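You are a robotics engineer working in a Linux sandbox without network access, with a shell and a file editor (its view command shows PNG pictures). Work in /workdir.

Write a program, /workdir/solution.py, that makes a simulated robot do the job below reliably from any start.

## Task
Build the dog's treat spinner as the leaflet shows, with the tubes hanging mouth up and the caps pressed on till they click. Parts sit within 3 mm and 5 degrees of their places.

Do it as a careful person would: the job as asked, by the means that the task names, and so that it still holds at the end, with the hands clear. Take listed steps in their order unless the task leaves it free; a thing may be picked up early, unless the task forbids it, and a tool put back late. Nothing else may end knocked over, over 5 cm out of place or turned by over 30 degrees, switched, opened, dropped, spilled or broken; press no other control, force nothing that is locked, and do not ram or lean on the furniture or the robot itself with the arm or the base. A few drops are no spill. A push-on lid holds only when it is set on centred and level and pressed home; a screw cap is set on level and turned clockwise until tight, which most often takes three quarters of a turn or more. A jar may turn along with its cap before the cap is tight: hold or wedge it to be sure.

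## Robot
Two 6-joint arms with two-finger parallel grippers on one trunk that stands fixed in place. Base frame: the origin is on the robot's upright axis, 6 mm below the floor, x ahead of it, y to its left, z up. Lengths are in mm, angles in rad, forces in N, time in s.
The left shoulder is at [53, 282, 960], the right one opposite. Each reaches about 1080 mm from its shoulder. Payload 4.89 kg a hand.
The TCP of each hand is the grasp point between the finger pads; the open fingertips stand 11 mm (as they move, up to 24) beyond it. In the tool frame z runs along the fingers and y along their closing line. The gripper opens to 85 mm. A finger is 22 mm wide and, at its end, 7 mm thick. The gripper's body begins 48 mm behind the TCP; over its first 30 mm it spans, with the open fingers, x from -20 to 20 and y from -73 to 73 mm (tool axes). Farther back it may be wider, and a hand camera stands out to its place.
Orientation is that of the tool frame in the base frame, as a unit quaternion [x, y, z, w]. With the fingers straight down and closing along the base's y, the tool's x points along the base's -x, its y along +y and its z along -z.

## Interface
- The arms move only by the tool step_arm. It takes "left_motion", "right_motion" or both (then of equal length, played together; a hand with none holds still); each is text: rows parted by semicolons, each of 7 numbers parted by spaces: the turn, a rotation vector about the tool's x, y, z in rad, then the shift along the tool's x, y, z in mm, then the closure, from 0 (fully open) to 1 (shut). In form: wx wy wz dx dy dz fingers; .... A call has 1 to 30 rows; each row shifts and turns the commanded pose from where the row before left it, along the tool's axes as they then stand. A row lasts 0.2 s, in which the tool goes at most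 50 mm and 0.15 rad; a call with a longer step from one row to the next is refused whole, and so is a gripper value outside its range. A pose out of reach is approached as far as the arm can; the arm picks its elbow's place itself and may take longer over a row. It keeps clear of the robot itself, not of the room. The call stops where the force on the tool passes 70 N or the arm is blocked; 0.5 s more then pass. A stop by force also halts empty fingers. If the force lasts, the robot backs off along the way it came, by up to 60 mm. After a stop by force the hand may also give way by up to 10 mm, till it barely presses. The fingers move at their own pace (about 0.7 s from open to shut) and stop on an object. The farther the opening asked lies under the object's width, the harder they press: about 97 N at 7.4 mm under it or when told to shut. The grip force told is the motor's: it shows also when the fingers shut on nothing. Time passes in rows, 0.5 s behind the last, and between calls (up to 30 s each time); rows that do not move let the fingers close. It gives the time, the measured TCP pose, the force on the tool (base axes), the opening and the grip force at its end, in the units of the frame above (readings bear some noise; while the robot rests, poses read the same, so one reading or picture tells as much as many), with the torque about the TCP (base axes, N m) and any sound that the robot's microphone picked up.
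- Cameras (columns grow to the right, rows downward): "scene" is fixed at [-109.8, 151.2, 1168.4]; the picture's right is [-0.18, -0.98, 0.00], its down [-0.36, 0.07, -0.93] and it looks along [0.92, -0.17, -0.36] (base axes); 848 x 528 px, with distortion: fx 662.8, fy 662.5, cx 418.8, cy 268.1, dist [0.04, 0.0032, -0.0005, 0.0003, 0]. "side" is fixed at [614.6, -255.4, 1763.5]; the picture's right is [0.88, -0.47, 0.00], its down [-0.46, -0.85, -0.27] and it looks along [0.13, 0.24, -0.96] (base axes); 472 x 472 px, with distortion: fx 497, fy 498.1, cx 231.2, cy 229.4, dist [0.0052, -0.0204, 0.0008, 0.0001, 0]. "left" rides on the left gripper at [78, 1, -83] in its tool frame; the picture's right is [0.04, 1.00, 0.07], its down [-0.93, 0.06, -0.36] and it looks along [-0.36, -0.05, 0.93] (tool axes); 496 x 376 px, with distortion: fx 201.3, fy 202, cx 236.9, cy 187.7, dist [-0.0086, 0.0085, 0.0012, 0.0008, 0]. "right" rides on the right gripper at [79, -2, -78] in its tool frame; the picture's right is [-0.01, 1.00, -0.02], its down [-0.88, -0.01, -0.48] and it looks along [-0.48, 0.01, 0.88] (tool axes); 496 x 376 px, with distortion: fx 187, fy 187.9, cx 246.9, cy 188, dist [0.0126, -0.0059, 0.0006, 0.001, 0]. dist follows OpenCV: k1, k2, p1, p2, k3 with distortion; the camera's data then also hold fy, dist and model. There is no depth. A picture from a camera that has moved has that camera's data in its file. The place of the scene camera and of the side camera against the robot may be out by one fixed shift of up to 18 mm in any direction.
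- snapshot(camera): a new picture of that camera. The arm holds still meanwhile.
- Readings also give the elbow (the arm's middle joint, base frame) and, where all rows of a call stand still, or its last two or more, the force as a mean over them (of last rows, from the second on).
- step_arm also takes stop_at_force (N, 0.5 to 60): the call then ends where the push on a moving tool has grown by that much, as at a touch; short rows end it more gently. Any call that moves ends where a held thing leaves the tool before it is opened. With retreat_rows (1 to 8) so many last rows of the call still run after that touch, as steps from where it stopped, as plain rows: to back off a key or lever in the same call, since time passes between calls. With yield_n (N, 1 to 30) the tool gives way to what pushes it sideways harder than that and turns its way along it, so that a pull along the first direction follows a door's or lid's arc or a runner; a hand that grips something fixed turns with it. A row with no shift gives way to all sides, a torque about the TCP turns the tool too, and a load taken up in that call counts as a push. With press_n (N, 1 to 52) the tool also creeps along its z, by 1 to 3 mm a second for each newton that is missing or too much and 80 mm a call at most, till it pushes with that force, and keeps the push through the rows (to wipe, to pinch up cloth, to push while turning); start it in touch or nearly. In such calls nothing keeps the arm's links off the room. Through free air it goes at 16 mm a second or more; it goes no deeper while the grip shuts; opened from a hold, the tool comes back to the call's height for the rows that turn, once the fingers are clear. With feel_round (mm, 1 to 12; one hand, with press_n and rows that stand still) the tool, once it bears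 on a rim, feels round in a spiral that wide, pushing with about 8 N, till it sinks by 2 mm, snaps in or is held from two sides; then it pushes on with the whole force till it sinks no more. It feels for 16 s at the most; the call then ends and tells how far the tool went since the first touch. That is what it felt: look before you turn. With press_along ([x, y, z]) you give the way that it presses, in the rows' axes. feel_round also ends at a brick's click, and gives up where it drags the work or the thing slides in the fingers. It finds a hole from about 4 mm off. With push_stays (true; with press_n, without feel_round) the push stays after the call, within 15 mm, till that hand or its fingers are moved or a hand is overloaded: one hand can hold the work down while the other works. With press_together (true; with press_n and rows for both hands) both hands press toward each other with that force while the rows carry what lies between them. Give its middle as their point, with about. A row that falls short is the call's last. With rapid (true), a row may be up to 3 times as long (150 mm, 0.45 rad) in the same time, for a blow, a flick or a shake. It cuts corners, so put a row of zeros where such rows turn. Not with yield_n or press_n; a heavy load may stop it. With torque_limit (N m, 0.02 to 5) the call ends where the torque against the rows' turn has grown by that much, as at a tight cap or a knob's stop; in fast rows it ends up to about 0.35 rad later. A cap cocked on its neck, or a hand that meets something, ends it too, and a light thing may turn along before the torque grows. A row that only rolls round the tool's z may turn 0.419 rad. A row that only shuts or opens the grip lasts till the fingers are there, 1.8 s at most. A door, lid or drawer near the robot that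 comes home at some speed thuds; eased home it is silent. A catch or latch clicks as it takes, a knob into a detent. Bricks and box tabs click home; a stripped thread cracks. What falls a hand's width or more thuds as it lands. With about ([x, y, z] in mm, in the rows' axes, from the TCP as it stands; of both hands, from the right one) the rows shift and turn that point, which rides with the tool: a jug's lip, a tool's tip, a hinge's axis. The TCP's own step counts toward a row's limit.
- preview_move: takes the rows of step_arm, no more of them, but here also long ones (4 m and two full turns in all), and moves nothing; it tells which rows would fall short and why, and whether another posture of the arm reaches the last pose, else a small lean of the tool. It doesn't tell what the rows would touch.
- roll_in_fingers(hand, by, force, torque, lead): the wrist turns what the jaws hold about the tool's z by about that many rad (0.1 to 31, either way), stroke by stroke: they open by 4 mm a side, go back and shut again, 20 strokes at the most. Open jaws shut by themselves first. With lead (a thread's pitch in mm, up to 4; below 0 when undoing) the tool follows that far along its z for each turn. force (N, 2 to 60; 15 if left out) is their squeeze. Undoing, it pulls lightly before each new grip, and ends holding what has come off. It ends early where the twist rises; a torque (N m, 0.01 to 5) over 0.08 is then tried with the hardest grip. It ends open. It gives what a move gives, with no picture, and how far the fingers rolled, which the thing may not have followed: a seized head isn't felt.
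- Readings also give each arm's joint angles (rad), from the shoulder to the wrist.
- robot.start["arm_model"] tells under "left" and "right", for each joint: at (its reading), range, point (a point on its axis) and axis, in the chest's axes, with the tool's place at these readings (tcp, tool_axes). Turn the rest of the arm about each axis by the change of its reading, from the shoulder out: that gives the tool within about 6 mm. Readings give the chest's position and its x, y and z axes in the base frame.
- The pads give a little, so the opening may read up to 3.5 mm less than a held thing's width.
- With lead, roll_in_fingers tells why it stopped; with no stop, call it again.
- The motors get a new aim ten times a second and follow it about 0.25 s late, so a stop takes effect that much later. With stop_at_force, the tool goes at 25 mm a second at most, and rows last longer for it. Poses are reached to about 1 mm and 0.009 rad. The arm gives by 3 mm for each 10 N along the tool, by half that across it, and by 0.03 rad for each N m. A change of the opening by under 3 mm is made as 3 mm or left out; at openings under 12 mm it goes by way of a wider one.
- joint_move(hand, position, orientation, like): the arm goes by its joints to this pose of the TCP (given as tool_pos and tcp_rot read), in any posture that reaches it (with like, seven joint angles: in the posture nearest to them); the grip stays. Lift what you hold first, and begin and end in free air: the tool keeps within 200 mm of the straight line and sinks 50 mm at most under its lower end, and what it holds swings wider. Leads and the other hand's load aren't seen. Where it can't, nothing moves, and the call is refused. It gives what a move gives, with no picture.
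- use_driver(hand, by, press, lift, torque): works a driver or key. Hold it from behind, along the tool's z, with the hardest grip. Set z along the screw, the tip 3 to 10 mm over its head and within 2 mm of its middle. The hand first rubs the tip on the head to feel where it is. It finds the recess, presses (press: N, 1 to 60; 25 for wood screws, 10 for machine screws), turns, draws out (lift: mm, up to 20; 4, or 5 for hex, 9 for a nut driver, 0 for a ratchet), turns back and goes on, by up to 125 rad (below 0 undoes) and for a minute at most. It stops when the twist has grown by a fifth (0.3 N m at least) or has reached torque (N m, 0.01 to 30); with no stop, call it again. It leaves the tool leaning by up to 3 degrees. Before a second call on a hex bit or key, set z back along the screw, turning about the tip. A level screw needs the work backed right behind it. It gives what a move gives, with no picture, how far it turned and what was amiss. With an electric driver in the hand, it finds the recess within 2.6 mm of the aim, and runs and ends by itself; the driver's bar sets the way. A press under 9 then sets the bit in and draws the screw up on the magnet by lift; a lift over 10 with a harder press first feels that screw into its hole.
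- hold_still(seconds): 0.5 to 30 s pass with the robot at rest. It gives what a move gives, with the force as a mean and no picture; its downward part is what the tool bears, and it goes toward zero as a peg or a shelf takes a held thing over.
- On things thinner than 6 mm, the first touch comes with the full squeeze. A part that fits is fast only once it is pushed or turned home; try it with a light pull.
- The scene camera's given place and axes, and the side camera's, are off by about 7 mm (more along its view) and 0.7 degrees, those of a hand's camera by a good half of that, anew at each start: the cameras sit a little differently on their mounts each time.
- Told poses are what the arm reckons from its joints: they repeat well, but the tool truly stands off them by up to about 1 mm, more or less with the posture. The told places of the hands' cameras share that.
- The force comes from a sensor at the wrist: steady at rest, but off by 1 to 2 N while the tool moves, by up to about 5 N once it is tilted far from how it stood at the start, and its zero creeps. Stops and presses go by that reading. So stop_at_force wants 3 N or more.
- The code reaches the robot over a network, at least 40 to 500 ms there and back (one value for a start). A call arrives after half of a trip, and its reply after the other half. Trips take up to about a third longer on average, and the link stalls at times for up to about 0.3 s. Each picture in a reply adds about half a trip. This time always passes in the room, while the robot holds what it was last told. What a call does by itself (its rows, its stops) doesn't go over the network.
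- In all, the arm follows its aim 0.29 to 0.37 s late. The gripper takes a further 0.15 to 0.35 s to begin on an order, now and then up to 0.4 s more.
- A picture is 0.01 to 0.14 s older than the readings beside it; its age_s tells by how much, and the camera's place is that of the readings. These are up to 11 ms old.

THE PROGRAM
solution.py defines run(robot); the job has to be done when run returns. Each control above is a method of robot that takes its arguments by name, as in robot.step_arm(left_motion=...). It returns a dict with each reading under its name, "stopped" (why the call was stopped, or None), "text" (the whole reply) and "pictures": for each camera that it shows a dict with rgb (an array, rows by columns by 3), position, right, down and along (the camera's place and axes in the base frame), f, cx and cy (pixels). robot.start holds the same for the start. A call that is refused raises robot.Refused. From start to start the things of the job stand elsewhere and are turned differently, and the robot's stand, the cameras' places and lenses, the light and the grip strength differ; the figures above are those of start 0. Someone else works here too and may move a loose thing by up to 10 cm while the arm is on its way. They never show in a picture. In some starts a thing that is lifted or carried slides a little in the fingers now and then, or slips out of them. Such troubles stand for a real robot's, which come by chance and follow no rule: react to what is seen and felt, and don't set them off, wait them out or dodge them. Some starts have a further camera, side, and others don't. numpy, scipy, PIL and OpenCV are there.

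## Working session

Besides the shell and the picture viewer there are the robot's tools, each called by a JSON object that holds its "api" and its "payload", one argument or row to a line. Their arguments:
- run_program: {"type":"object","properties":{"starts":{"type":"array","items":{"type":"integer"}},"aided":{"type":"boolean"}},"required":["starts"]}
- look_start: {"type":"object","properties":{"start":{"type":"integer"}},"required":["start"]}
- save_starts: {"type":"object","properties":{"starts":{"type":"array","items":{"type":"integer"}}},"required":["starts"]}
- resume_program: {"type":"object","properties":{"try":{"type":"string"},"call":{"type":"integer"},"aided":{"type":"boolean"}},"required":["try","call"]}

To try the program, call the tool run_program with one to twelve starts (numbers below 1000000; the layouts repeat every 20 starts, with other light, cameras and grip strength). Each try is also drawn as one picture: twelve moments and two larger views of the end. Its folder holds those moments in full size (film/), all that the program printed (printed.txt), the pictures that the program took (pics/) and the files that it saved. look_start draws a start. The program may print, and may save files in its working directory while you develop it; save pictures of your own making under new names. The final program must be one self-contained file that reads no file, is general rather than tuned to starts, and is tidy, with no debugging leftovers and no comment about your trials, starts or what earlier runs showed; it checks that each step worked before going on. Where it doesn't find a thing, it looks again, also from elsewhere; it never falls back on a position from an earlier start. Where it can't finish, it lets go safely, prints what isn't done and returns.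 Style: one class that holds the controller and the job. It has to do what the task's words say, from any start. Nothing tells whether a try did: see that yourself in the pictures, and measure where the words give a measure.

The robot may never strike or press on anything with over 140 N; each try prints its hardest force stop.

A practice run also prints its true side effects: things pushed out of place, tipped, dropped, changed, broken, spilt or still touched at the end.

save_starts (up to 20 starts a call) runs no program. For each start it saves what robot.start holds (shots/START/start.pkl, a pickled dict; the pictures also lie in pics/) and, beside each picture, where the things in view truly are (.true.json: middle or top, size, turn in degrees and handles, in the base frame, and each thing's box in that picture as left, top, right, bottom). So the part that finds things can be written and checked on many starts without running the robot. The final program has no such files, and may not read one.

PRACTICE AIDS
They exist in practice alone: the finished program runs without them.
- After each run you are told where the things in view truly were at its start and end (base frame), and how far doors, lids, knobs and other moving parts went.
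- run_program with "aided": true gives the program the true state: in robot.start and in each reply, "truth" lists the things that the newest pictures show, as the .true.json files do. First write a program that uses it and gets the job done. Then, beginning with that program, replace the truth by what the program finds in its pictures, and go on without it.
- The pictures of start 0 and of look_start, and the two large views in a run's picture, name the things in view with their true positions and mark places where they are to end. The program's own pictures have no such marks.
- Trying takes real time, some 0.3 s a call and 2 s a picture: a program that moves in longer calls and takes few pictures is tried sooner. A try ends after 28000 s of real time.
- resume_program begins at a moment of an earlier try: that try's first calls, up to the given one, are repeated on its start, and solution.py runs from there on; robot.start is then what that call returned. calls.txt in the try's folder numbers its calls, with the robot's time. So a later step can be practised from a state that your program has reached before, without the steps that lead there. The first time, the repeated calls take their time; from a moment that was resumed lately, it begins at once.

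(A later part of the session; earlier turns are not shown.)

View /tmp/s.png

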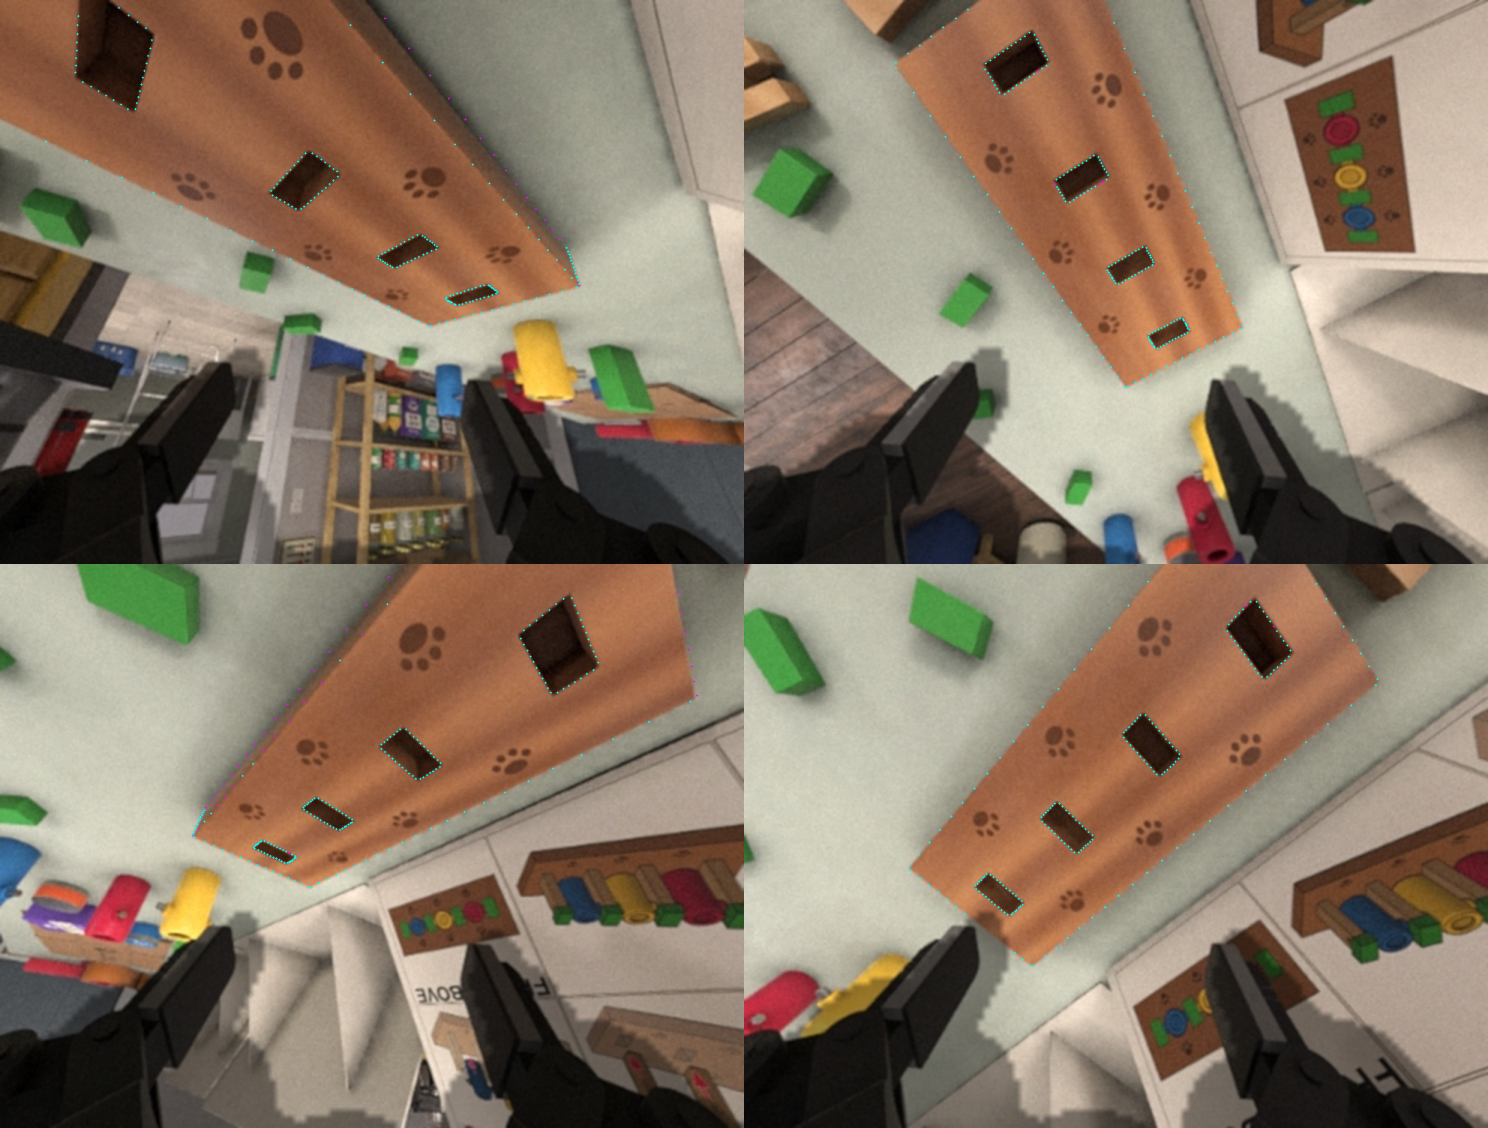

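```bash
cd /workdir && ls -la . dev runs && cat dev/a_geom.py
```

```text
.:
total 68
drwxr-xr-x  7 agent agent  4096 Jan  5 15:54 .
drwxr-xr-x 22 root  root   4096 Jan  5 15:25 ..
drwxr-xr-x  2 agent agent  4096 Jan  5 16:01 dev
-rw-r--r--  1 agent agent   495 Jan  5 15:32 mont.py
drwxr-xr-x  2 agent agent  4096 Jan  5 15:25 pics
drwxr-xr-x  7 agent agent  4096 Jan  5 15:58 runs
drwxr-xr-x 42 agent agent  4096 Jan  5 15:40 shots
-rw-r--r--  1 agent agent 19917 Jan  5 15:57 solution.py
drwxr-xr-x  3 agent agent  4096 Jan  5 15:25 start0
-rw-r--r--  1 agent agent   762 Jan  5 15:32 sum.py
-rw-r--r--  1 agent agent  1910 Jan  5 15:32 sum2.py
-rw-r--r--  1 agent agent  1525 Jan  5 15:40 sum3.py

dev:
total 152
drwxr-xr-x 2 agent agent  4096 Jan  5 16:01 .
drwxr-xr-x 7 agent agent  4096 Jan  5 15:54 ..
-rw-r--r-- 1 agent agent  9347 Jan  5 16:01 a_geom.py
-rw-r--r-- 1 agent agent 20590 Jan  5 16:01 b_vis.py
-rw-r--r-- 1 agent agent  9373 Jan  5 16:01 c_ctl.py
-rw-r--r-- 1 agent agent   200 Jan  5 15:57 collect_head.py
-rw-r--r-- 1 agent agent  2065 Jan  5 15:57 collect_tail.py
-rw-r--r-- 1 agent agent 43788 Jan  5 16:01 core.py
-rw-r--r-- 1 agent agent  4478 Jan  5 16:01 d_see.py
-rw-r--r-- 1 agent agent  1978 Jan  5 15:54 geo.py
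-rw-r--r-- 1 agent agent  2595 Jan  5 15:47 lib0.py
-rw-r--r-- 1 agent agent   971 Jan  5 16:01 off.py
-rw-r--r-- 1 agent agent  1165 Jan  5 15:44 rect0.py
-rw-r--r-- 1 agent agent   755 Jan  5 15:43 sheet.py
-rw-r--r-- 1 agent agent  1829 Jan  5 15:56 t1.py
-rw-r--r-- 1 agent agent  1108 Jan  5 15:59 t2.py
-rw-r--r-- 1 agent agent  2133 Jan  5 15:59 t3.py
-rw-r--r-- 1 agent agent  1293 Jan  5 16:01 t4.py

runs:
total 28
drwxr-xr-x 7 agent agent 4096 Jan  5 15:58 .
drwxr-xr-x 7 agent agent 4096 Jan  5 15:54 ..
drwxr-xr-x 4 agent agent 4096 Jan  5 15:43 003_start18
drwxr-xr-x 4 agent agent 4096 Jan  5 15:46 004_start18
drwxr-xr-x 4 agent agent 4096 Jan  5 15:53 005_start18
drwxr-xr-x 4 agent agent 4096 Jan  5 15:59 006_start0
drwxr-xr-x 4 agent agent 4096 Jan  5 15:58 006_start3
"""Builds the treat spinner: four posts into the base, three tubes into the forks, four caps on top.

Lengths are in mm, angles in rad, and a pose is a 4 x 4 matrix in the base frame.
"""
from functools import lru_cache
from itertools import permutations, product
from types import SimpleNamespace as Record

import cv2
import numpy as np
from scipy import ndimage
from scipy.spatial.transform import Rotation

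DEG = np.pi / 180
X, Y, Z = np.eye(3)
DOWN = np.diag([-1.0, 1.0, -1.0])

# The robot.
HANDS = ("left", "right")
SIDE = {"left": 1, "right": -1}
OTHER = {"left": "right", "right": "left"}
UPPER_ARM, FOREARM, WRIST_OFFSET, WRIST_LINK, HAND_LENGTH = 425.0, 392.2, 134.0, 100.0, 242.0
FULL_OPENING = 85.2
CAMERA_PLACE = np.array([80.0, 0.0, -81.0])
FREE_RAY = np.array([-0.19, 0.0, 0.98])  # the middle of what a hand's camera sees past the fingers

# The kit at scale 1. Its scale is measured at the start.
SIZE = {"base": np.array([310.0, 130.0, 33.0]), "post": np.array([18.0, 36.0, 110.0]),
        "tube": np.array([46.0, 46.0, 82.0]), "cap": np.array([24.7, 42.7, 18.0])}
PITCH = 80.0
SOCKET = np.array([18.7, 36.7, 20.0])
SLOT_WIDTH, SLOT_DEPTH = 9.0, 22.0
BORE_RADIUS, PIN_RADIUS, PIN_REACH, BOSS_RADIUS, BOSS_REACH = 13.5, 4.0, 38.3, 8.0, 30.0
PIN_HEIGHT = 17.0
CAP_OVERLAP, CAP_WALL = 8.0, 3.0
TUBE_COLOURS = ("red", "yellow", "blue")
HUES = {"wood": (10, 58), "red": (-22, 15), "yellow": (36, 72), "green": (92, 160), "blue": (195, 240)}

# The leaflet's sheet: its slope, its drawings as (darkness, outline), and the view from above on it.
SHEET_SLOPE, SHEET_HEIGHT, SHEET_FOOT = 62 * DEG, 297.0, -96.0
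DRAWINGS = [(1.0, [(75, 40), (197, 40), (197, 91), (75, 91)]),
            (0.9, [(-58, 61), (44, 33), (62, 52), (47, 86), (-43, 109), (-46, 79)]),
            (0.5, [(-192, 39), (-91, 13), (-72, 34), (-93, 66), (-173, 86)]),
            (1.0, [(-194, 197), (-175, 218), (-72, 194), (-88, 165), (-193, 188)]),
            (0.5, [(-58, 170), (42, 146), (61, 168), (-40, 192)]),
            (0.55, [(77, 170), (177, 146), (196, 168), (170, 215), (105, 232)])]
PLAN_MIDDLE, PLAN_PITCH = np.array([136.0, 65.5, 0.0]), 31.7


# ---------------------------------------------------------------------------- geometry

def turn(vector):
    """The rotation matrix of a rotation vector."""
    return cv2.Rodrigues(np.asarray(vector, float))[0]


def turn_vector(rotation):
    return Rotation.from_matrix(rotation).as_rotvec()


def make_pose(position=(0, 0, 0), rotation=np.eye(3)):
    pose = np.eye(4)
    pose[:3, :3], pose[:3, 3] = rotation, position
    return pose


def inverse(pose):
    return make_pose(-pose[:3, :3].T @ pose[:3, 3], pose[:3, :3].T)


def shifted(pose, shift):
    moved = np.array(pose, float)
    moved[..., :3, 3] += shift
    return moved


def carry(pose, points):
    """Points given in a pose's frame, in the frame that the pose is given in."""
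    return np.asarray(points, float) @ pose[:3, :3].T + pose[:3, 3]


def norm(vectors):
    return np.linalg.norm(vectors, axis=-1)


def pose_gap(a, b):
    """The distance and the angle between two poses."""
    return norm(a[:3, 3] - b[:3, 3]), norm(turn_vector(a[:3, :3].T @ b[:3, :3]))


def hand_rotation(twist, swing=(0, 0, 0)):
    """Fingers down, twisted about the vertical, then swung by a level rotation vector."""
    return turn(swing) @ turn(twist * Z) @ DOWN


def twist_and_swing(rotation):
    axis = np.cross(-Z, rotation[:, 2])
    swing = axis / max(norm(axis), 1e-9) * np.arctan2(norm(axis), -rotation[2, 2])
    rest = turn(-swing) @ rotation @ DOWN
    return np.arctan2(rest[1, 0], rest[0, 0]), swing


def between(start, goal, stride=45.0, long_way=False):
    """Poses one row apart that lead from start to goal, the hand twisting the short or the long way."""
    twist0, swing0 = twist_and_swing(start[:3, :3])
    twist1, swing1 = twist_and_swing(goal[:3, :3])
    twist = (twist1 - twist0 + np.pi) % (2 * np.pi) - np.pi
    if long_way:
        twist -= np.copysign(2 * np.pi, twist)
    shift, swing = goal[:3, 3] - start[:3, 3], swing1 - swing0
    count = int(np.ceil(max(norm(shift) / stride, (abs(twist) + norm(swing)) / 0.145, 1)))
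    return [make_pose(start[:3, 3] + t * shift, hand_rotation(twist0 + t * twist, swing0 + t * swing))
            for t in np.arange(1, count + 1) / count]


def solid(pose, half, is_round=False):
    """A box, or a cylinder about its z."""
    return Record(pose=pose, half=np.asarray(half, float), is_round=is_round)


def block(frame, low, high):
    """The box between two corners given in a frame."""
    low, high = np.asarray(low, float), np.asarray(high, float)
    return solid(frame @ make_pose((low + high) / 2), (high - low) / 2)


def distance_to(body, points):
    """The signed distance of points from a solid."""
    local = (points - body.pose[:3, 3]) @ body.pose[:3, :3]
    x, y, z = (np.abs(local[..., i]) - body.half[i] for i in range(3))
    if body.is_round:
        x, y = np.hypot(local[..., 0], local[..., 1]) - body.half[0], -1e3
    outside = np.sqrt(np.maximum(x, 0) ** 2 + np.maximum(y, 0) ** 2 + np.maximum(z, 0) ** 2)
    return outside + np.minimum(np.maximum(np.maximum(x, y), z), 0)


def hides(body, eye, points, grow=0.0):
    """Which points a solid hides from the eye."""
    origin = (eye - body.pose[:3, 3]) @ body.pose[:3, :3]
    rays = (points - eye) @ body.pose[:3, :3] + 1e-9
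    half = body.half + grow
    ends = np.stack([(-half - origin) / rays, (half - origin) / rays])
    enter, leave = ends.min(0).max(1), ends.max(0).min(1)
    if body.is_round:
        a, b = (rays[:, :2] ** 2).sum(1), rays[:, :2] @ origin[:2]
        root = np.sqrt(np.maximum(b * b - a * (origin[:2] @ origin[:2] - half[0] ** 2), 0))
        enter, leave = np.maximum(enter, (-b - root) / a), np.minimum(leave, (root - b) / a)
    return (enter < leave) & (enter < 1) & (leave > 0)


# ---------------------------------------------------------------------------- the arm's shape

def fingertip(opening):
    """How far the fingertips stand beyond the TCP."""
    return np.interp(opening, [0, 18, 36, 48, 60, 72, 85], [23.6, 23.8, 22.6, 21.0, 18.5, 15.2, 10.4])


def hand_spheres(opening):
    """Rows of x, y, z and radius that fill the hand and its camera, in the tool frame."""
    inner, tip, knuckle = opening / 2, fingertip(opening), 40 + 0.15 * opening
    finger = [(x, inner + 3.5, tip - z, 3.8) for x in (-7.5, -2.5, 2.5, 7.5) for z in (3.8, 9, 15)]
    finger += [(x, inner + 5.5, tip - z, 6) for x in (-7, 0, 7) for z in (22, 30, 37)]
    finger += [(x, inner + 11, tip - 48, 11) for x in (-8, 8)]
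    finger += [(x, (inner + 17 + knuckle) / 2, (tip - 112) / 2, 13) for x in (-6, 6)]
    finger += [(x, (inner + 17) / 2, -50, 11) for x in (-9, 9)]
    finger += [(0, knuckle, -68, 20), (0, 22, -70, 22), (0, 40, -90, 20)]
    body = [(0, 0, -70, 22), (0, 0, -105, 40), (88, 0, -98, 27), (58, 0, -118, 14), (-42, 0, -105, 19)]
    body += [(0, 0, -z, 44) for z in (130, 160, 190, 215)] + [(0, 0, -242, 52), (0, 0, -262, 52)]
    return np.array(finger + [(x, -y, z, r) for x, y, z, r in finger] + body, float)


def posture(hand, poses):
    """The arm's posture at tool poses: its links as spheres, its wrist's roll, and its strain.

    The strain is 0 well inside the working range and 1 at the limit of what the arm is asked to do.
    """
    side, tool_x, tool_z = SIDE[hand], poses[:, :3, 0], poses[:, :3, 2]
    root = np.array([60.0, 420.0 * side, 960.0])
    wrist = poses[:, :3, 3] - HAND_LENGTH * tool_z - root
    span = np.maximum(norm(wrist[:, :2]), WRIST_OFFSET)
    heading = np.arctan2(wrist[:, 1], wrist[:, 0]) + side * np.arcsin(WRIST_OFFSET / span)
    ahead = np.stack([np.cos(heading), np.sin(heading), 0 * heading], 1)
    across = np.cross(Z, ahead)
    pitch = np.arctan2(-(tool_z * ahead).sum(1), -tool_z[:, 2])
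    link = np.cos(pitch)[:, None] * ahead - np.sin(pitch)[:, None] * Z
    joint = wrist - WRIST_LINK * link
    forearm_end = joint + side * WRIST_OFFSET * across
    stretch = norm(forearm_end)
    bend = (UPPER_ARM ** 2 + stretch ** 2 - FOREARM ** 2) / (2 * UPPER_ARM * stretch)
    rise = np.arcsin(forearm_end[:, 2] / stretch) + np.arccos(np.clip(bend, -1, 1))
    elbow = UPPER_ARM * (np.cos(rise)[:, None] * ahead + np.sin(rise)[:, None] * Z)
    roll = np.arctan2((np.cross(-link, tool_x) * tool_z).sum(1), -(link * tool_x).sum(1))
    sway = np.arcsin(np.clip((tool_z * across).sum(1), -1, 1))
    strain = np.max([(stretch - 750) / 61, (330 - stretch) / 80, (np.abs(roll) - 2.4) / 0.48,
                     (np.abs(sway) / DEG - 55) / 17, (pitch / DEG - 45) / 20, (-pitch / DEG - 65) / 20,
                     0 * roll], 0)
    centres = [(wrist + joint) / 2, joint, (joint + forearm_end) / 2]
    centres += [forearm_end + t * (elbow - forearm_end) for t in np.linspace(0, 1, 8)]
    return Record(centres=np.stack(centres, 1) + root, radii=np.array([48, 58, 48, 58] + [50] * 6 + [70]),
                  roll=roll, strain=strain)


def arm_spheres(hand, poses, spheres):
    """The centres and radii of the spheres that ride with the tool, followed by those of the arm."""
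    arm = posture(hand, poses)
    riding = spheres[:, :3] @ poses[:, :3, :3].transpose(0, 2, 1) + poses[:, None, :3, 3]
    return np.concatenate([riding, arm.centres], 1), np.concatenate([spheres[:, 3], arm.radii])
```

```bash
cd /workdir && cat dev/b_vis.py
```

```text
# ---------------------------------------------------------------------------- the parts' shapes

def make_part(kind, pose, colour=None):
    return Record(kind=kind, pose=pose, colour=colour or ("green" if kind == "cap" else "wood"))


def sheet_of(leaflet):
    """The frame of the leaflet's sheet: x to the right, y up the page."""
    return leaflet @ make_pose(SHEET_FOOT * Y, turn(SHEET_SLOPE * X))


def solids_of(part, scale):
    half = SIZE[part.kind] * scale / 2
    if part.kind != "tube":
        return [solid(part.pose, half)]
    axle = part.pose @ make_pose(PIN_HEIGHT * scale * Z, turn(90 * DEG * Y))
    return [solid(part.pose, half, True), solid(axle, scale * np.array([BOSS_RADIUS, BOSS_RADIUS, BOSS_REACH]), True),
            solid(axle, scale * np.array([PIN_RADIUS, PIN_RADIUS, PIN_REACH]), True)]


def part_spheres(kind, pose, scale):
    """Rows of x, y, z and radius that fill a part at a pose."""
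    rows = {"post": [(0, y, z, 9) for y in (-9.5, 9.5) for z in np.linspace(-46, 46, 7)],
            "tube": [(0, 0, z, 23) for z in (-18, 0, 18)] + [(x, 0, PIN_HEIGHT, 4.5) for x in (-34, -27, 27, 34)]
            + [(17 * np.cos(a), 17 * np.sin(a), -35, 6) for a in np.arange(6) * 60 * DEG],
            "cap": [(x, y, 0, 9) for x in (-4, 4) for y in (-13, 0, 13)]}[kind]
    rows = scale * np.array(rows, float)
    return np.column_stack([carry(pose, rows[:, :3]), rows[:, 3]])


def straight_edge(middle, half, face_a, face_b):
    """Samples of an edge: point, direction, and the way across each of its two faces."""
    count = int(np.clip(norm(half) / 1.5, 3, 10) + norm(half) / 12)
    return [(middle + t * half, half / norm(half), face_a, face_b)
            for t in np.linspace(-1, 1, count) * (1 - 2.2 / norm(half))]


def round_edge(middle, axis, radius, inward, depth, count):
    """Samples of a rim; its flat face reaches inward from it, and its wall down the axis."""
    first = np.cross(axis, Y)
    spokes = [np.cos(a) * first + np.sin(a) * Y for a in np.arange(count) * 2 * np.pi / count]
    return [(middle + radius * spoke, np.cross(axis, spoke), -inward * spoke, -depth * axis) for spoke in spokes]


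def hole_edges(middle, half_a, half_b, depth, land):
    """Samples of the rim of a rectangular hole."""
    return [sample for a, b in ((half_a, half_b), (half_b, half_a)) for sign in (-1, 1)
            for sample in straight_edge(middle + sign * a, b, sign * a / norm(a) * land, depth)]


@lru_cache(maxsize=None)
def fixed_edges(kind):
    """The samples of a part's edges at scale 1."""
    half = np.diag(SIZE[kind] / 2)
    if kind == "tube":
        radius, wall = half[0, 0], half[0, 0] - BORE_RADIUS
        samples = round_edge(half[2], Z, radius, wall, 80, 40) + round_edge(half[2], Z, BORE_RADIUS, -wall, 30, 32)
        samples += round_edge(-half[2], -Z, radius, radius, 80, 32)
        for end in (X, -X):
            samples += round_edge(PIN_HEIGHT * Z + BOSS_REACH * end, end, BOSS_RADIUS, 16, 8, 16)
        return np.array(samples)
    samples = [sample for a, b, c in (half, half[[1, 2, 0]], half[[2, 0, 1]]) for i, j in product((-1, 1), repeat=2)
               for sample in straight_edge(i * b + j * c, a, -2 * i * b, -2 * j * c)]
    if kind == "base":
        for k in range(4):
            samples += hole_edges(half[2] + (k - 1.5) * PITCH * X, SOCKET * X / 2, SOCKET * Y / 2, -60 * Z, 20)
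    elif kind == "cap":
        samples += hole_edges(-half[2], half[0] - CAP_WALL * X, half[1] - CAP_WALL * Y, CAP_OVERLAP * Z, CAP_WALL)
    else:
        samples = [s for s in samples if abs(s[0][1]) > SLOT_WIDTH / 2 + 1.5 or s[0][2] < 0]
        for face in (-half[0], half[0]):
            samples += straight_edge(face + half[2] - SLOT_DEPTH * Z, SLOT_WIDTH / 2 * Y, -30 * Z, -2 * face)
            for side in (-Y, Y):
                samples += straight_edge(face + half[2] + (SLOT_WIDTH * side - SLOT_DEPTH * Z) / 2,
                                         SLOT_DEPTH / 2 * Z, 13 * side, -2 * face)
    return np.array(samples)


def outline_edges(eye, middle, half, radius):
    """Samples of the two lines along which the eye sees a cylinder end."""
    axis = half / norm(half)
    toward = eye - middle - (eye - middle) @ axis * axis
    if norm(toward) < 1.5 * radius:
        return []
    near, toward = radius / norm(toward), toward / norm(toward)
    samples = []
    for sign in (-1, 1):
        spoke = near * toward + sign * np.sqrt(1 - near ** 2) * np.cross(axis, toward)
        away = sign * np.cross(axis, spoke)
        samples += straight_edge(middle + radius * spoke, half, -radius * (spoke + away), radius * (away - spoke))
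    return samples


def edges_of(part, scale, eye):
    """A part's edge samples in the base frame, and which of them belong to its steel pins."""
    samples, steel = fixed_edges(part.kind), []
    if part.kind == "tube":
        eye = carry(inverse(part.pose), eye) / scale
        plastic = outline_edges(eye, 0 * Z, SIZE["tube"] * Z / 2, SIZE["tube"][0] / 2)
        for end in (X, -X):
            plastic += outline_edges(eye, PIN_HEIGHT * Z + (BOSS_REACH - 3.5) * end, 4 * end, BOSS_RADIUS)
            steel += outline_edges(eye, PIN_HEIGHT * Z + (PIN_REACH - 4) * end, 5 * end, PIN_RADIUS)
            steel += round_edge(PIN_HEIGHT * Z + PIN_REACH * end, end, PIN_RADIUS, 8, 8, 8)
        samples = np.array([*samples, *plastic, *steel])
    samples = scale * samples @ part.pose[:3, :3].T
    samples[:, 0] += part.pose[:3, 3]
    return samples, np.arange(len(samples)) >= len(samples) - len(steel)


# ---------------------------------------------------------------------------- pictures

def ramp(values, low, high):
    return np.clip((values - low) / (high - low), 0, 1)


def project(view, points):
    """The pixels of points; those behind the camera or far to its side land outside the picture."""
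    local = (points - view.pose[:3, 3]) @ view.pose[:3, :3]
    depth = np.maximum(local[..., 2], 1e-3)
    x, y = np.clip(local[..., 0] / depth, -2, 2), np.clip(local[..., 1] / depth, -2, 2)
    k1, k2, p1, p2, k3 = view.dist
    r2 = x * x + y * y
    gain = 1 + np.clip(r2 * (k1 + r2 * (k2 + r2 * k3)), -0.25, 0.25)
    return np.stack([view.focal[0] * (x * gain + 2 * p1 * x * y + p2 * (r2 + 2 * x * x)) + view.centre[0],
                     view.focal[1] * (y * gain + 2 * p2 * x * y + p1 * (r2 + 2 * y * y)) + view.centre[1]], -1)


def sample(image, pixels):
    """An image's values at a list or grid of pixels, 0 outside it."""
    grid = pixels.astype(np.float32).reshape(-1, pixels.shape[-2], 2)
    return cv2.remap(image, grid, None, cv2.INTER_LINEAR).reshape(pixels.shape[:-1] + image.shape[2:])


def make_view(camera, picture, fix):
    """A picture with its camera's data; fix is the camera's true pose in its told frame."""
    told = make_pose(picture["position"], np.array([picture["right"], picture["down"], picture["along"]]).T)
    return Record(camera=camera, told=told, pose=told @ fix, rgb=picture["rgb"].astype(np.float32) / 255,
                  focal=(picture["f"], picture.get("fy", picture["f"])), centre=(picture["cx"], picture["cy"]),
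                  dist=picture.get("dist", np.zeros(5)))


def mask_robot(view, centres, radii):
    """Marks where in the picture these spheres of the robot leave the view free."""
    rows, columns = view.rgb.shape[:2]
    u, v = np.meshgrid(np.arange(1.5, columns, 4), np.arange(1.5, rows, 4))
    rays = np.stack([(u - view.centre[0]) / view.focal[0], (v - view.centre[1]) / view.focal[1], 1 + 0 * u], -1)
    local = (centres - view.pose[:3, 3]) @ view.pose[:3, :3]
    tangent = np.sqrt(np.maximum(norm(local) ** 2 - (radii + 3) ** 2, 1))
    free = (rays / norm(rays)[..., None] @ local.T < tangent).all(-1)
    view.free = cv2.resize(free.astype(np.float32), (columns, rows))


def neutral_colour(view, points=None):
    """The usual colour of the pale things in the picture or at given points of it, if there are enough."""
    if points is None:
        colours = view.rgb[::5, ::5].reshape(-1, 3)
    else:
        pixels = project(view, points)
        colours = sample(view.rgb, pixels)[sample(view.free, pixels) > 0.9]
    top = colours.max(1)
    pale = colours[(top > 0.25) & (top < 0.97) & (colours.min(1) > 0.7 * top)]
    return np.median(pale / pale.mean(1, keepdims=True), 0) if len(pale) > 80 else None


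def find_colours(view, neutral):
    """Adds maps from 0 to 1: for each of the parts' colours, for any strong colour, and for bare table."""
    smooth = cv2.GaussianBlur(view.rgb, (0, 0), 0.6)
    hue, saturation, value = cv2.split(cv2.cvtColor(smooth / np.float32(neutral), cv2.COLOR_RGB2HSV))
    strong = ramp(saturation, 0.14, 0.30)
    view.maps = {"any": strong * ramp(saturation * value, 0.025, 0.06), "bare": (1 - strong) * ramp(value, 0.1, 0.2)}
    for colour, (low, high) in HUES.items():
        off = np.abs((hue - (low + high) / 2 + 180) % 360 - 180) - (high - low) / 2
        view.maps[colour] = view.maps["any"] * ramp(off, 4, -4)
    view.smooth = smooth


def grid_over(frame, low, high, step):
    """A grid of points in a frame's x-y plane."""
    x, y = np.meshgrid(np.arange(low[0], high[0], step), np.arange(low[1], high[1], step))
    return carry(frame, np.stack([x, y, 0 * x], -1))


def filled(views, colour, points):
    """From 0 to 1, how well the views agree that a thing of this colour is at the points."""
    pro = con = 0
    for view in views:
        pixels = project(view, points)
        weight = sample(view.free, pixels) * ramp(norm(points - view.pose[:3, 3]), 1000, 400)
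        shown = sample(view.maps[colour], pixels)
        pro = pro + weight * shown
        con = con + weight * (sample(view.maps["bare"], pixels) + 0.1 * (1 - shown))
    return pro / (pro + (1 + 0.4 * pro) * con + 0.25)


def find_rectangles(fill, grid, size, count, least):
    """Poses at which a rectangle of this size stands out in a map over a grid, the best first."""
    along = grid[0, 1] - grid[0, 0]
    step, heading = norm(along), np.arctan2(along[1], along[0])
    rim = 4 + 2 * step
    reach = int((norm(size) / 2 + rim) / step) + 1
    x, y = np.meshgrid(*[np.arange(-reach, reach + 1) * step] * 2)
    yaws = np.arange(0, 180, 3 if max(size) > 80 else 10) * DEG
    scores = []
    for yaw in yaws:
        outside = np.maximum(np.abs(x * np.cos(yaw) + y * np.sin(yaw)) - size[0] / 2,
                             np.abs(y * np.cos(yaw) - x * np.sin(yaw)) - size[1] / 2)
        inner = ramp(outside, step / 2, -step / 2)
        ring = (1 - inner) * (outside < rim)
        kernel = inner / inner.sum() - ring / ring.sum()
        scores.append(cv2.filter2D(fill.astype(np.float32), -1, kernel, borderType=cv2.BORDER_REPLICATE))
    best, which, poses = np.max(scores, 0), np.argmax(scores, 0), []
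    while len(poses) < count and best.max() > least:
        cell = np.unravel_index(best.argmax(), best.shape)
        poses.append(make_pose(grid[cell], turn((heading + yaws[which[cell]]) * Z)))
        best[(np.abs(carry(inverse(poses[-1]), grid)[..., :2]) < np.add(size, min(size) * 0.6) / 2).all(-1)] = 0
    return poses


def trace_edges(view, part, scale, blockers, reach, masked):
    """Looks across each edge of a part that the view should show, and rates the steps of colour there."""
    eye = view.pose[:3, 3]
    samples, steel = edges_of(part, scale, eye)
    points, _, face_a, face_b = samples.transpose(1, 0, 2)
    shows_a, shows_b = ((points - eye) * face_b).sum(1) > 0, ((points - eye) * face_a).sum(1) > 0
    pixels = project(view, points)
    seen = (shows_a | shows_b) & (pixels > 4).all(1) & (pixels < np.array(view.rgb.shape[1::-1]) - 5).all(1)
    if masked:
        seen &= sample(view.free, pixels) > 0.9
    for body in solids_of(part, scale):
        seen &= ~hides(body, eye, points, -0.4)
    for body in blockers:
        seen &= ~hides(body, eye, points, 0.8)
    if seen.sum() < 2:
        return None
    samples, pixels, steel, shows_a, crease = (a[seen] for a in (samples, pixels, steel, shows_a, shows_a & shows_b))
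    points = samples[:, 0]
    slope = np.stack([project(view, points + 0.5 * axis) - project(view, points - 0.5 * axis) for axis in (X, Y, Z)], 2)
    tangent = (slope @ samples[:, 1, :, None])[..., 0]
    tangent /= norm(tangent)[:, None] + 1e-9
    normal = tangent[:, ::-1] * (1, -1)
    widths = np.einsum("ni,nij,nkj->nk", normal, slope, samples[:, 2:])
    width = np.where(shows_a, widths[:, 0], widths[:, 1])
    normal *= -np.sign(width)[:, None]
    width = np.where(crease, np.abs(widths).min(1), np.abs(width))

    offsets = np.arange(-reach - 2, reach + 2.1, 0.5)
    line = pixels[:, None] + offsets[:, None] * normal[:, None]
    colours = np.mean([sample(view.smooth, line + t * tangent[:, None]) for t in (-1.2, 0, 1.2)], 0)
    step = norm(np.gradient(colours, 0.5, axis=1))
    own = np.where(steel[:, None], 1 - sample(view.maps["any"], line), sample(view.maps[part.colour], line))
    before, here, after = step[:, 3:-5], step[:, 4:-4], step[:, 5:-3]
    rating = ramp(here / (colours[:, 4:-4].mean(2) + 0.15), 0.02, 0.09) * ((here > before) & (here >= after))
    rating *= own[:, :-8] * np.where(crease[:, None], 0.4 + 0.6 * own[:, 8:], 1 - 0.3 * own[:, 8:])
    places = offsets[4:-4] + 0.25 * np.clip((after - before) / np.maximum(2 * here - before - after, 1e-6), -1, 1)
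    return Record(view=view, points=points, pull=np.einsum("ni,nij->nj", normal, slope), rating=rating,
                  places=places, weight=np.where((width > 0.6) & (width < 3.5), 0.15, 1.0))


def settle(slopes, traces, spread, so_far, search):
    """The change of the unknowns that lays the traced edges on steps of colour, and each edge's support."""
    rating, places, weight = (np.concatenate([getattr(t, name) for t in traces])
                              for name in ("rating", "places", "weight"))
    slopes, rows, change = slopes * spread, np.arange(len(slopes)), np.zeros(len(spread))
    if search:
        tries = np.random.default_rng(0).normal(size=(1200, len(spread)))
        tries[0] = 0
        for width, blur in ((1.0, 4.0), (0.3, 2.5)):
            soft = ndimage.gaussian_filter1d(ndimage.maximum_filter1d(rating, 5, 1), blur, 1) * weight[:, None]
            soft[:, [0, -1]] = 0
            cells = np.rint(2 * (change + width * tries) @ slopes.T).astype(int) + rating.shape[1] // 2
            change = change + width * tries[soft[rows, cells.clip(0, rating.shape[1] - 1)].sum(1).argmax()]
    for width in (1.6, 1.1, 0.8, 0.7, 0.7):
        fitness = rating * np.exp(-0.5 * ((places - (slopes @ change)[:, None]) / width) ** 2)
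        chosen = fitness.argmax(1)
        trust = weight * fitness[rows, chosen] / 0.6 ** 2
        change = np.linalg.solve(slopes.T * trust @ slopes + np.eye(len(spread)),
                                 slopes.T * trust @ places[rows, chosen] - so_far)
    return change, fitness[rows, chosen]


def fit_edges(views, parts, scale, shift, tilt, blockers=(), axes=np.eye(3), masked=True, grow=0.0, fixes=None):
    """Moves parts as one body so that their edges lie where the views show edges.

    shift and tilt say how far the body may be off along and about the given axes, grow how far its scale
    may be off. With fixes, the mounts of the cameras are fitted as well. The result holds the first part's
    pose and the share of the edges that the pictures bear out, in all and view by view.
    """
    parts, views = [Record(**vars(part)) for part in parts], [Record(**vars(view)) for view in views]
    cameras, fixes = list(fixes or ()), dict(fixes or {})
    spread = np.array([*shift, *np.multiply(tilt, DEG), grow] + ([3.0] * 3 + [0.5 * DEG] * 3) * len(cameras))
    so_far = np.zeros(len(spread))
    result = Record(pose=parts[0].pose, scale=scale, fixes=fixes, support=0.0, supports=[0.0], count=0)
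    bodies = [solids_of(part, scale) for part in parts]
    for reach in (int(np.clip(3.5 * max(shift), 6, 26)), 4, 3):
        middle = parts[0].pose[:3, 3]
        traces = [trace_edges(view, part, scale, list(blockers) + sum(bodies[:i] + bodies[i + 1:], []), reach, masked)
                  for view in views for i, part in enumerate(parts)]
        traces = [trace for trace in traces if trace]
        if not traces:
            return result
        slopes = []
        for trace in traces:
            pull, arm, camera = trace.pull, trace.points - middle, trace.view.pose
            mount = -np.hstack([pull @ camera[:3, :3], np.cross(trace.points - camera[:3, 3], pull) @ camera[:3, :3]])
            slopes.append(np.hstack([pull @ axes, np.cross(arm, pull) @ axes, (arm * pull).sum(1, keepdims=True)]
                                    + [mount * (name == trace.view.camera) for name in cameras]))
        change, support = settle(np.vstack(slopes), traces, spread, so_far, reach > 4)
        so_far, change = so_far + change, change * spread
        rotation, scale = turn(axes @ change[3:6]), scale * (1 + change[6])
        for part in parts:
            part.pose = make_pose(middle + axes @ change[:3] - rotation @ middle, rotation) @ part.pose
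        bodies = [solids_of(part, scale) for part in parts]
        for name, step in zip(cameras, change[7:].reshape(-1, 6)):
            fixes[name] = fixes[name] @ make_pose(step[:3], turn(step[3:]))
        for view in views:
            view.pose = view.told @ fixes[view.camera] if view.camera in fixes else view.pose
    weight = np.concatenate([trace.weight for trace in traces])
    owners = np.concatenate([[id(trace.view)] * len(trace.weight) for trace in traces])
    supports = [np.sum((weight * support)[owners == id(v)]) / (np.sum(weight[owners == id(v)]) + 1) for v in views]
    return Record(pose=parts[0].pose, scale=scale, fixes=fixes, supports=supports, count=weight.sum(),
                  support=weight @ support / (weight.sum() + 1))


def match_leaflet(views, leaflets, step):
    """For each supposed pose of the leaflet, how well its drawings agree with the views, up to 1."""
    page = np.zeros((300, 420), np.float32)
    for darkness, outline in DRAWINGS:
        cv2.fillPoly(page, [np.array(outline) + (210, 0)], darkness)
    spots = grid_over(np.eye(4), (-204, 12), (205, 236), step).reshape(-1, 3)
    drawn = sample(cv2.GaussianBlur(page, (0, 0), step / 3), spots[:, :2] + (210, 0))
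    spots, scores = carry(sheet_of(np.eye(4)), spots), []
    darkness = [cv2.GaussianBlur(1 - view.rgb.min(2), (0, 0), step / 8) for view in views]
    for batch in np.array_split(np.array(leaflets), len(leaflets) * len(spots) // 200000 + 1):
        points = spots @ batch[:, :3, :3].transpose(0, 2, 1) + batch[:, None, :3, 3]
        total, seen_in_all = 0, 0.25 * len(spots)
        for view, dark in zip(views, darkness):
            pixels = project(view, points)
            seen, shown = sample(view.free, pixels) > 0.9, sample(dark, pixels)
            count = seen.sum(1, keepdims=True) + 1e-6
            a, b = (seen * (c - (c * seen).sum(1, keepdims=True) / count) for c in (drawn, shown))
            total = total + count[:, 0] * (a * b).sum(1) / np.sqrt((a * a).sum(1) * (b * b).sum(1) + 1e-3)
            seen_in_all = seen_in_all + count[:, 0]
        scores.append(total / seen_in_all)
    return np.concatenate(scores)


def refine_leaflet(views, leaflet, rise):
    """The best pose of the leaflet near a given one, whose height may be off by rise, and its match."""
    tries = np.random.default_rng(0).normal(size=(120, 4))
    tries[0] = 0
    for width in (8, 5, 3, 2, 1):
        poses = [leaflet @ make_pose(width * t[:3] * (1, 1, rise / 8), turn(width * t[3] * 0.3 * DEG * Z))
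                 for t in tries]
        scores = match_leaflet(views, poses, 7)
        leaflet = poses[scores.argmax()]
    return leaflet, scores.max()


def read_order(view, leaflet):
    """The tubes' colours from left to right in the leaflet's view from above, or None if it isn't clear."""
    patch = grid_over(np.eye(4), (-2, -4), (3, 5), 2).reshape(-1, 3)
    row = PLAN_MIDDLE + np.arange(-3, 4)[:, None, None] * PLAN_PITCH / 2 * X + patch
    best, order = 0.5, None
    for slide in grid_over(np.eye(4), (-8, -8), (9, 9), 2).reshape(-1, 3):
        pixels = project(view, carry(sheet_of(leaflet), row + slide))
        share = {colour: sample(view.maps[colour], pixels).mean(1) for colour in (*TUBE_COLOURS, "green")}
        for colours in permutations(TUBE_COLOURS):
            score = min(share["green"][::2].mean(), *(share[c][2 * i + 1] for i, c in enumerate(colours)))
            if score > best:
                best, order = score, colours
    return order
```

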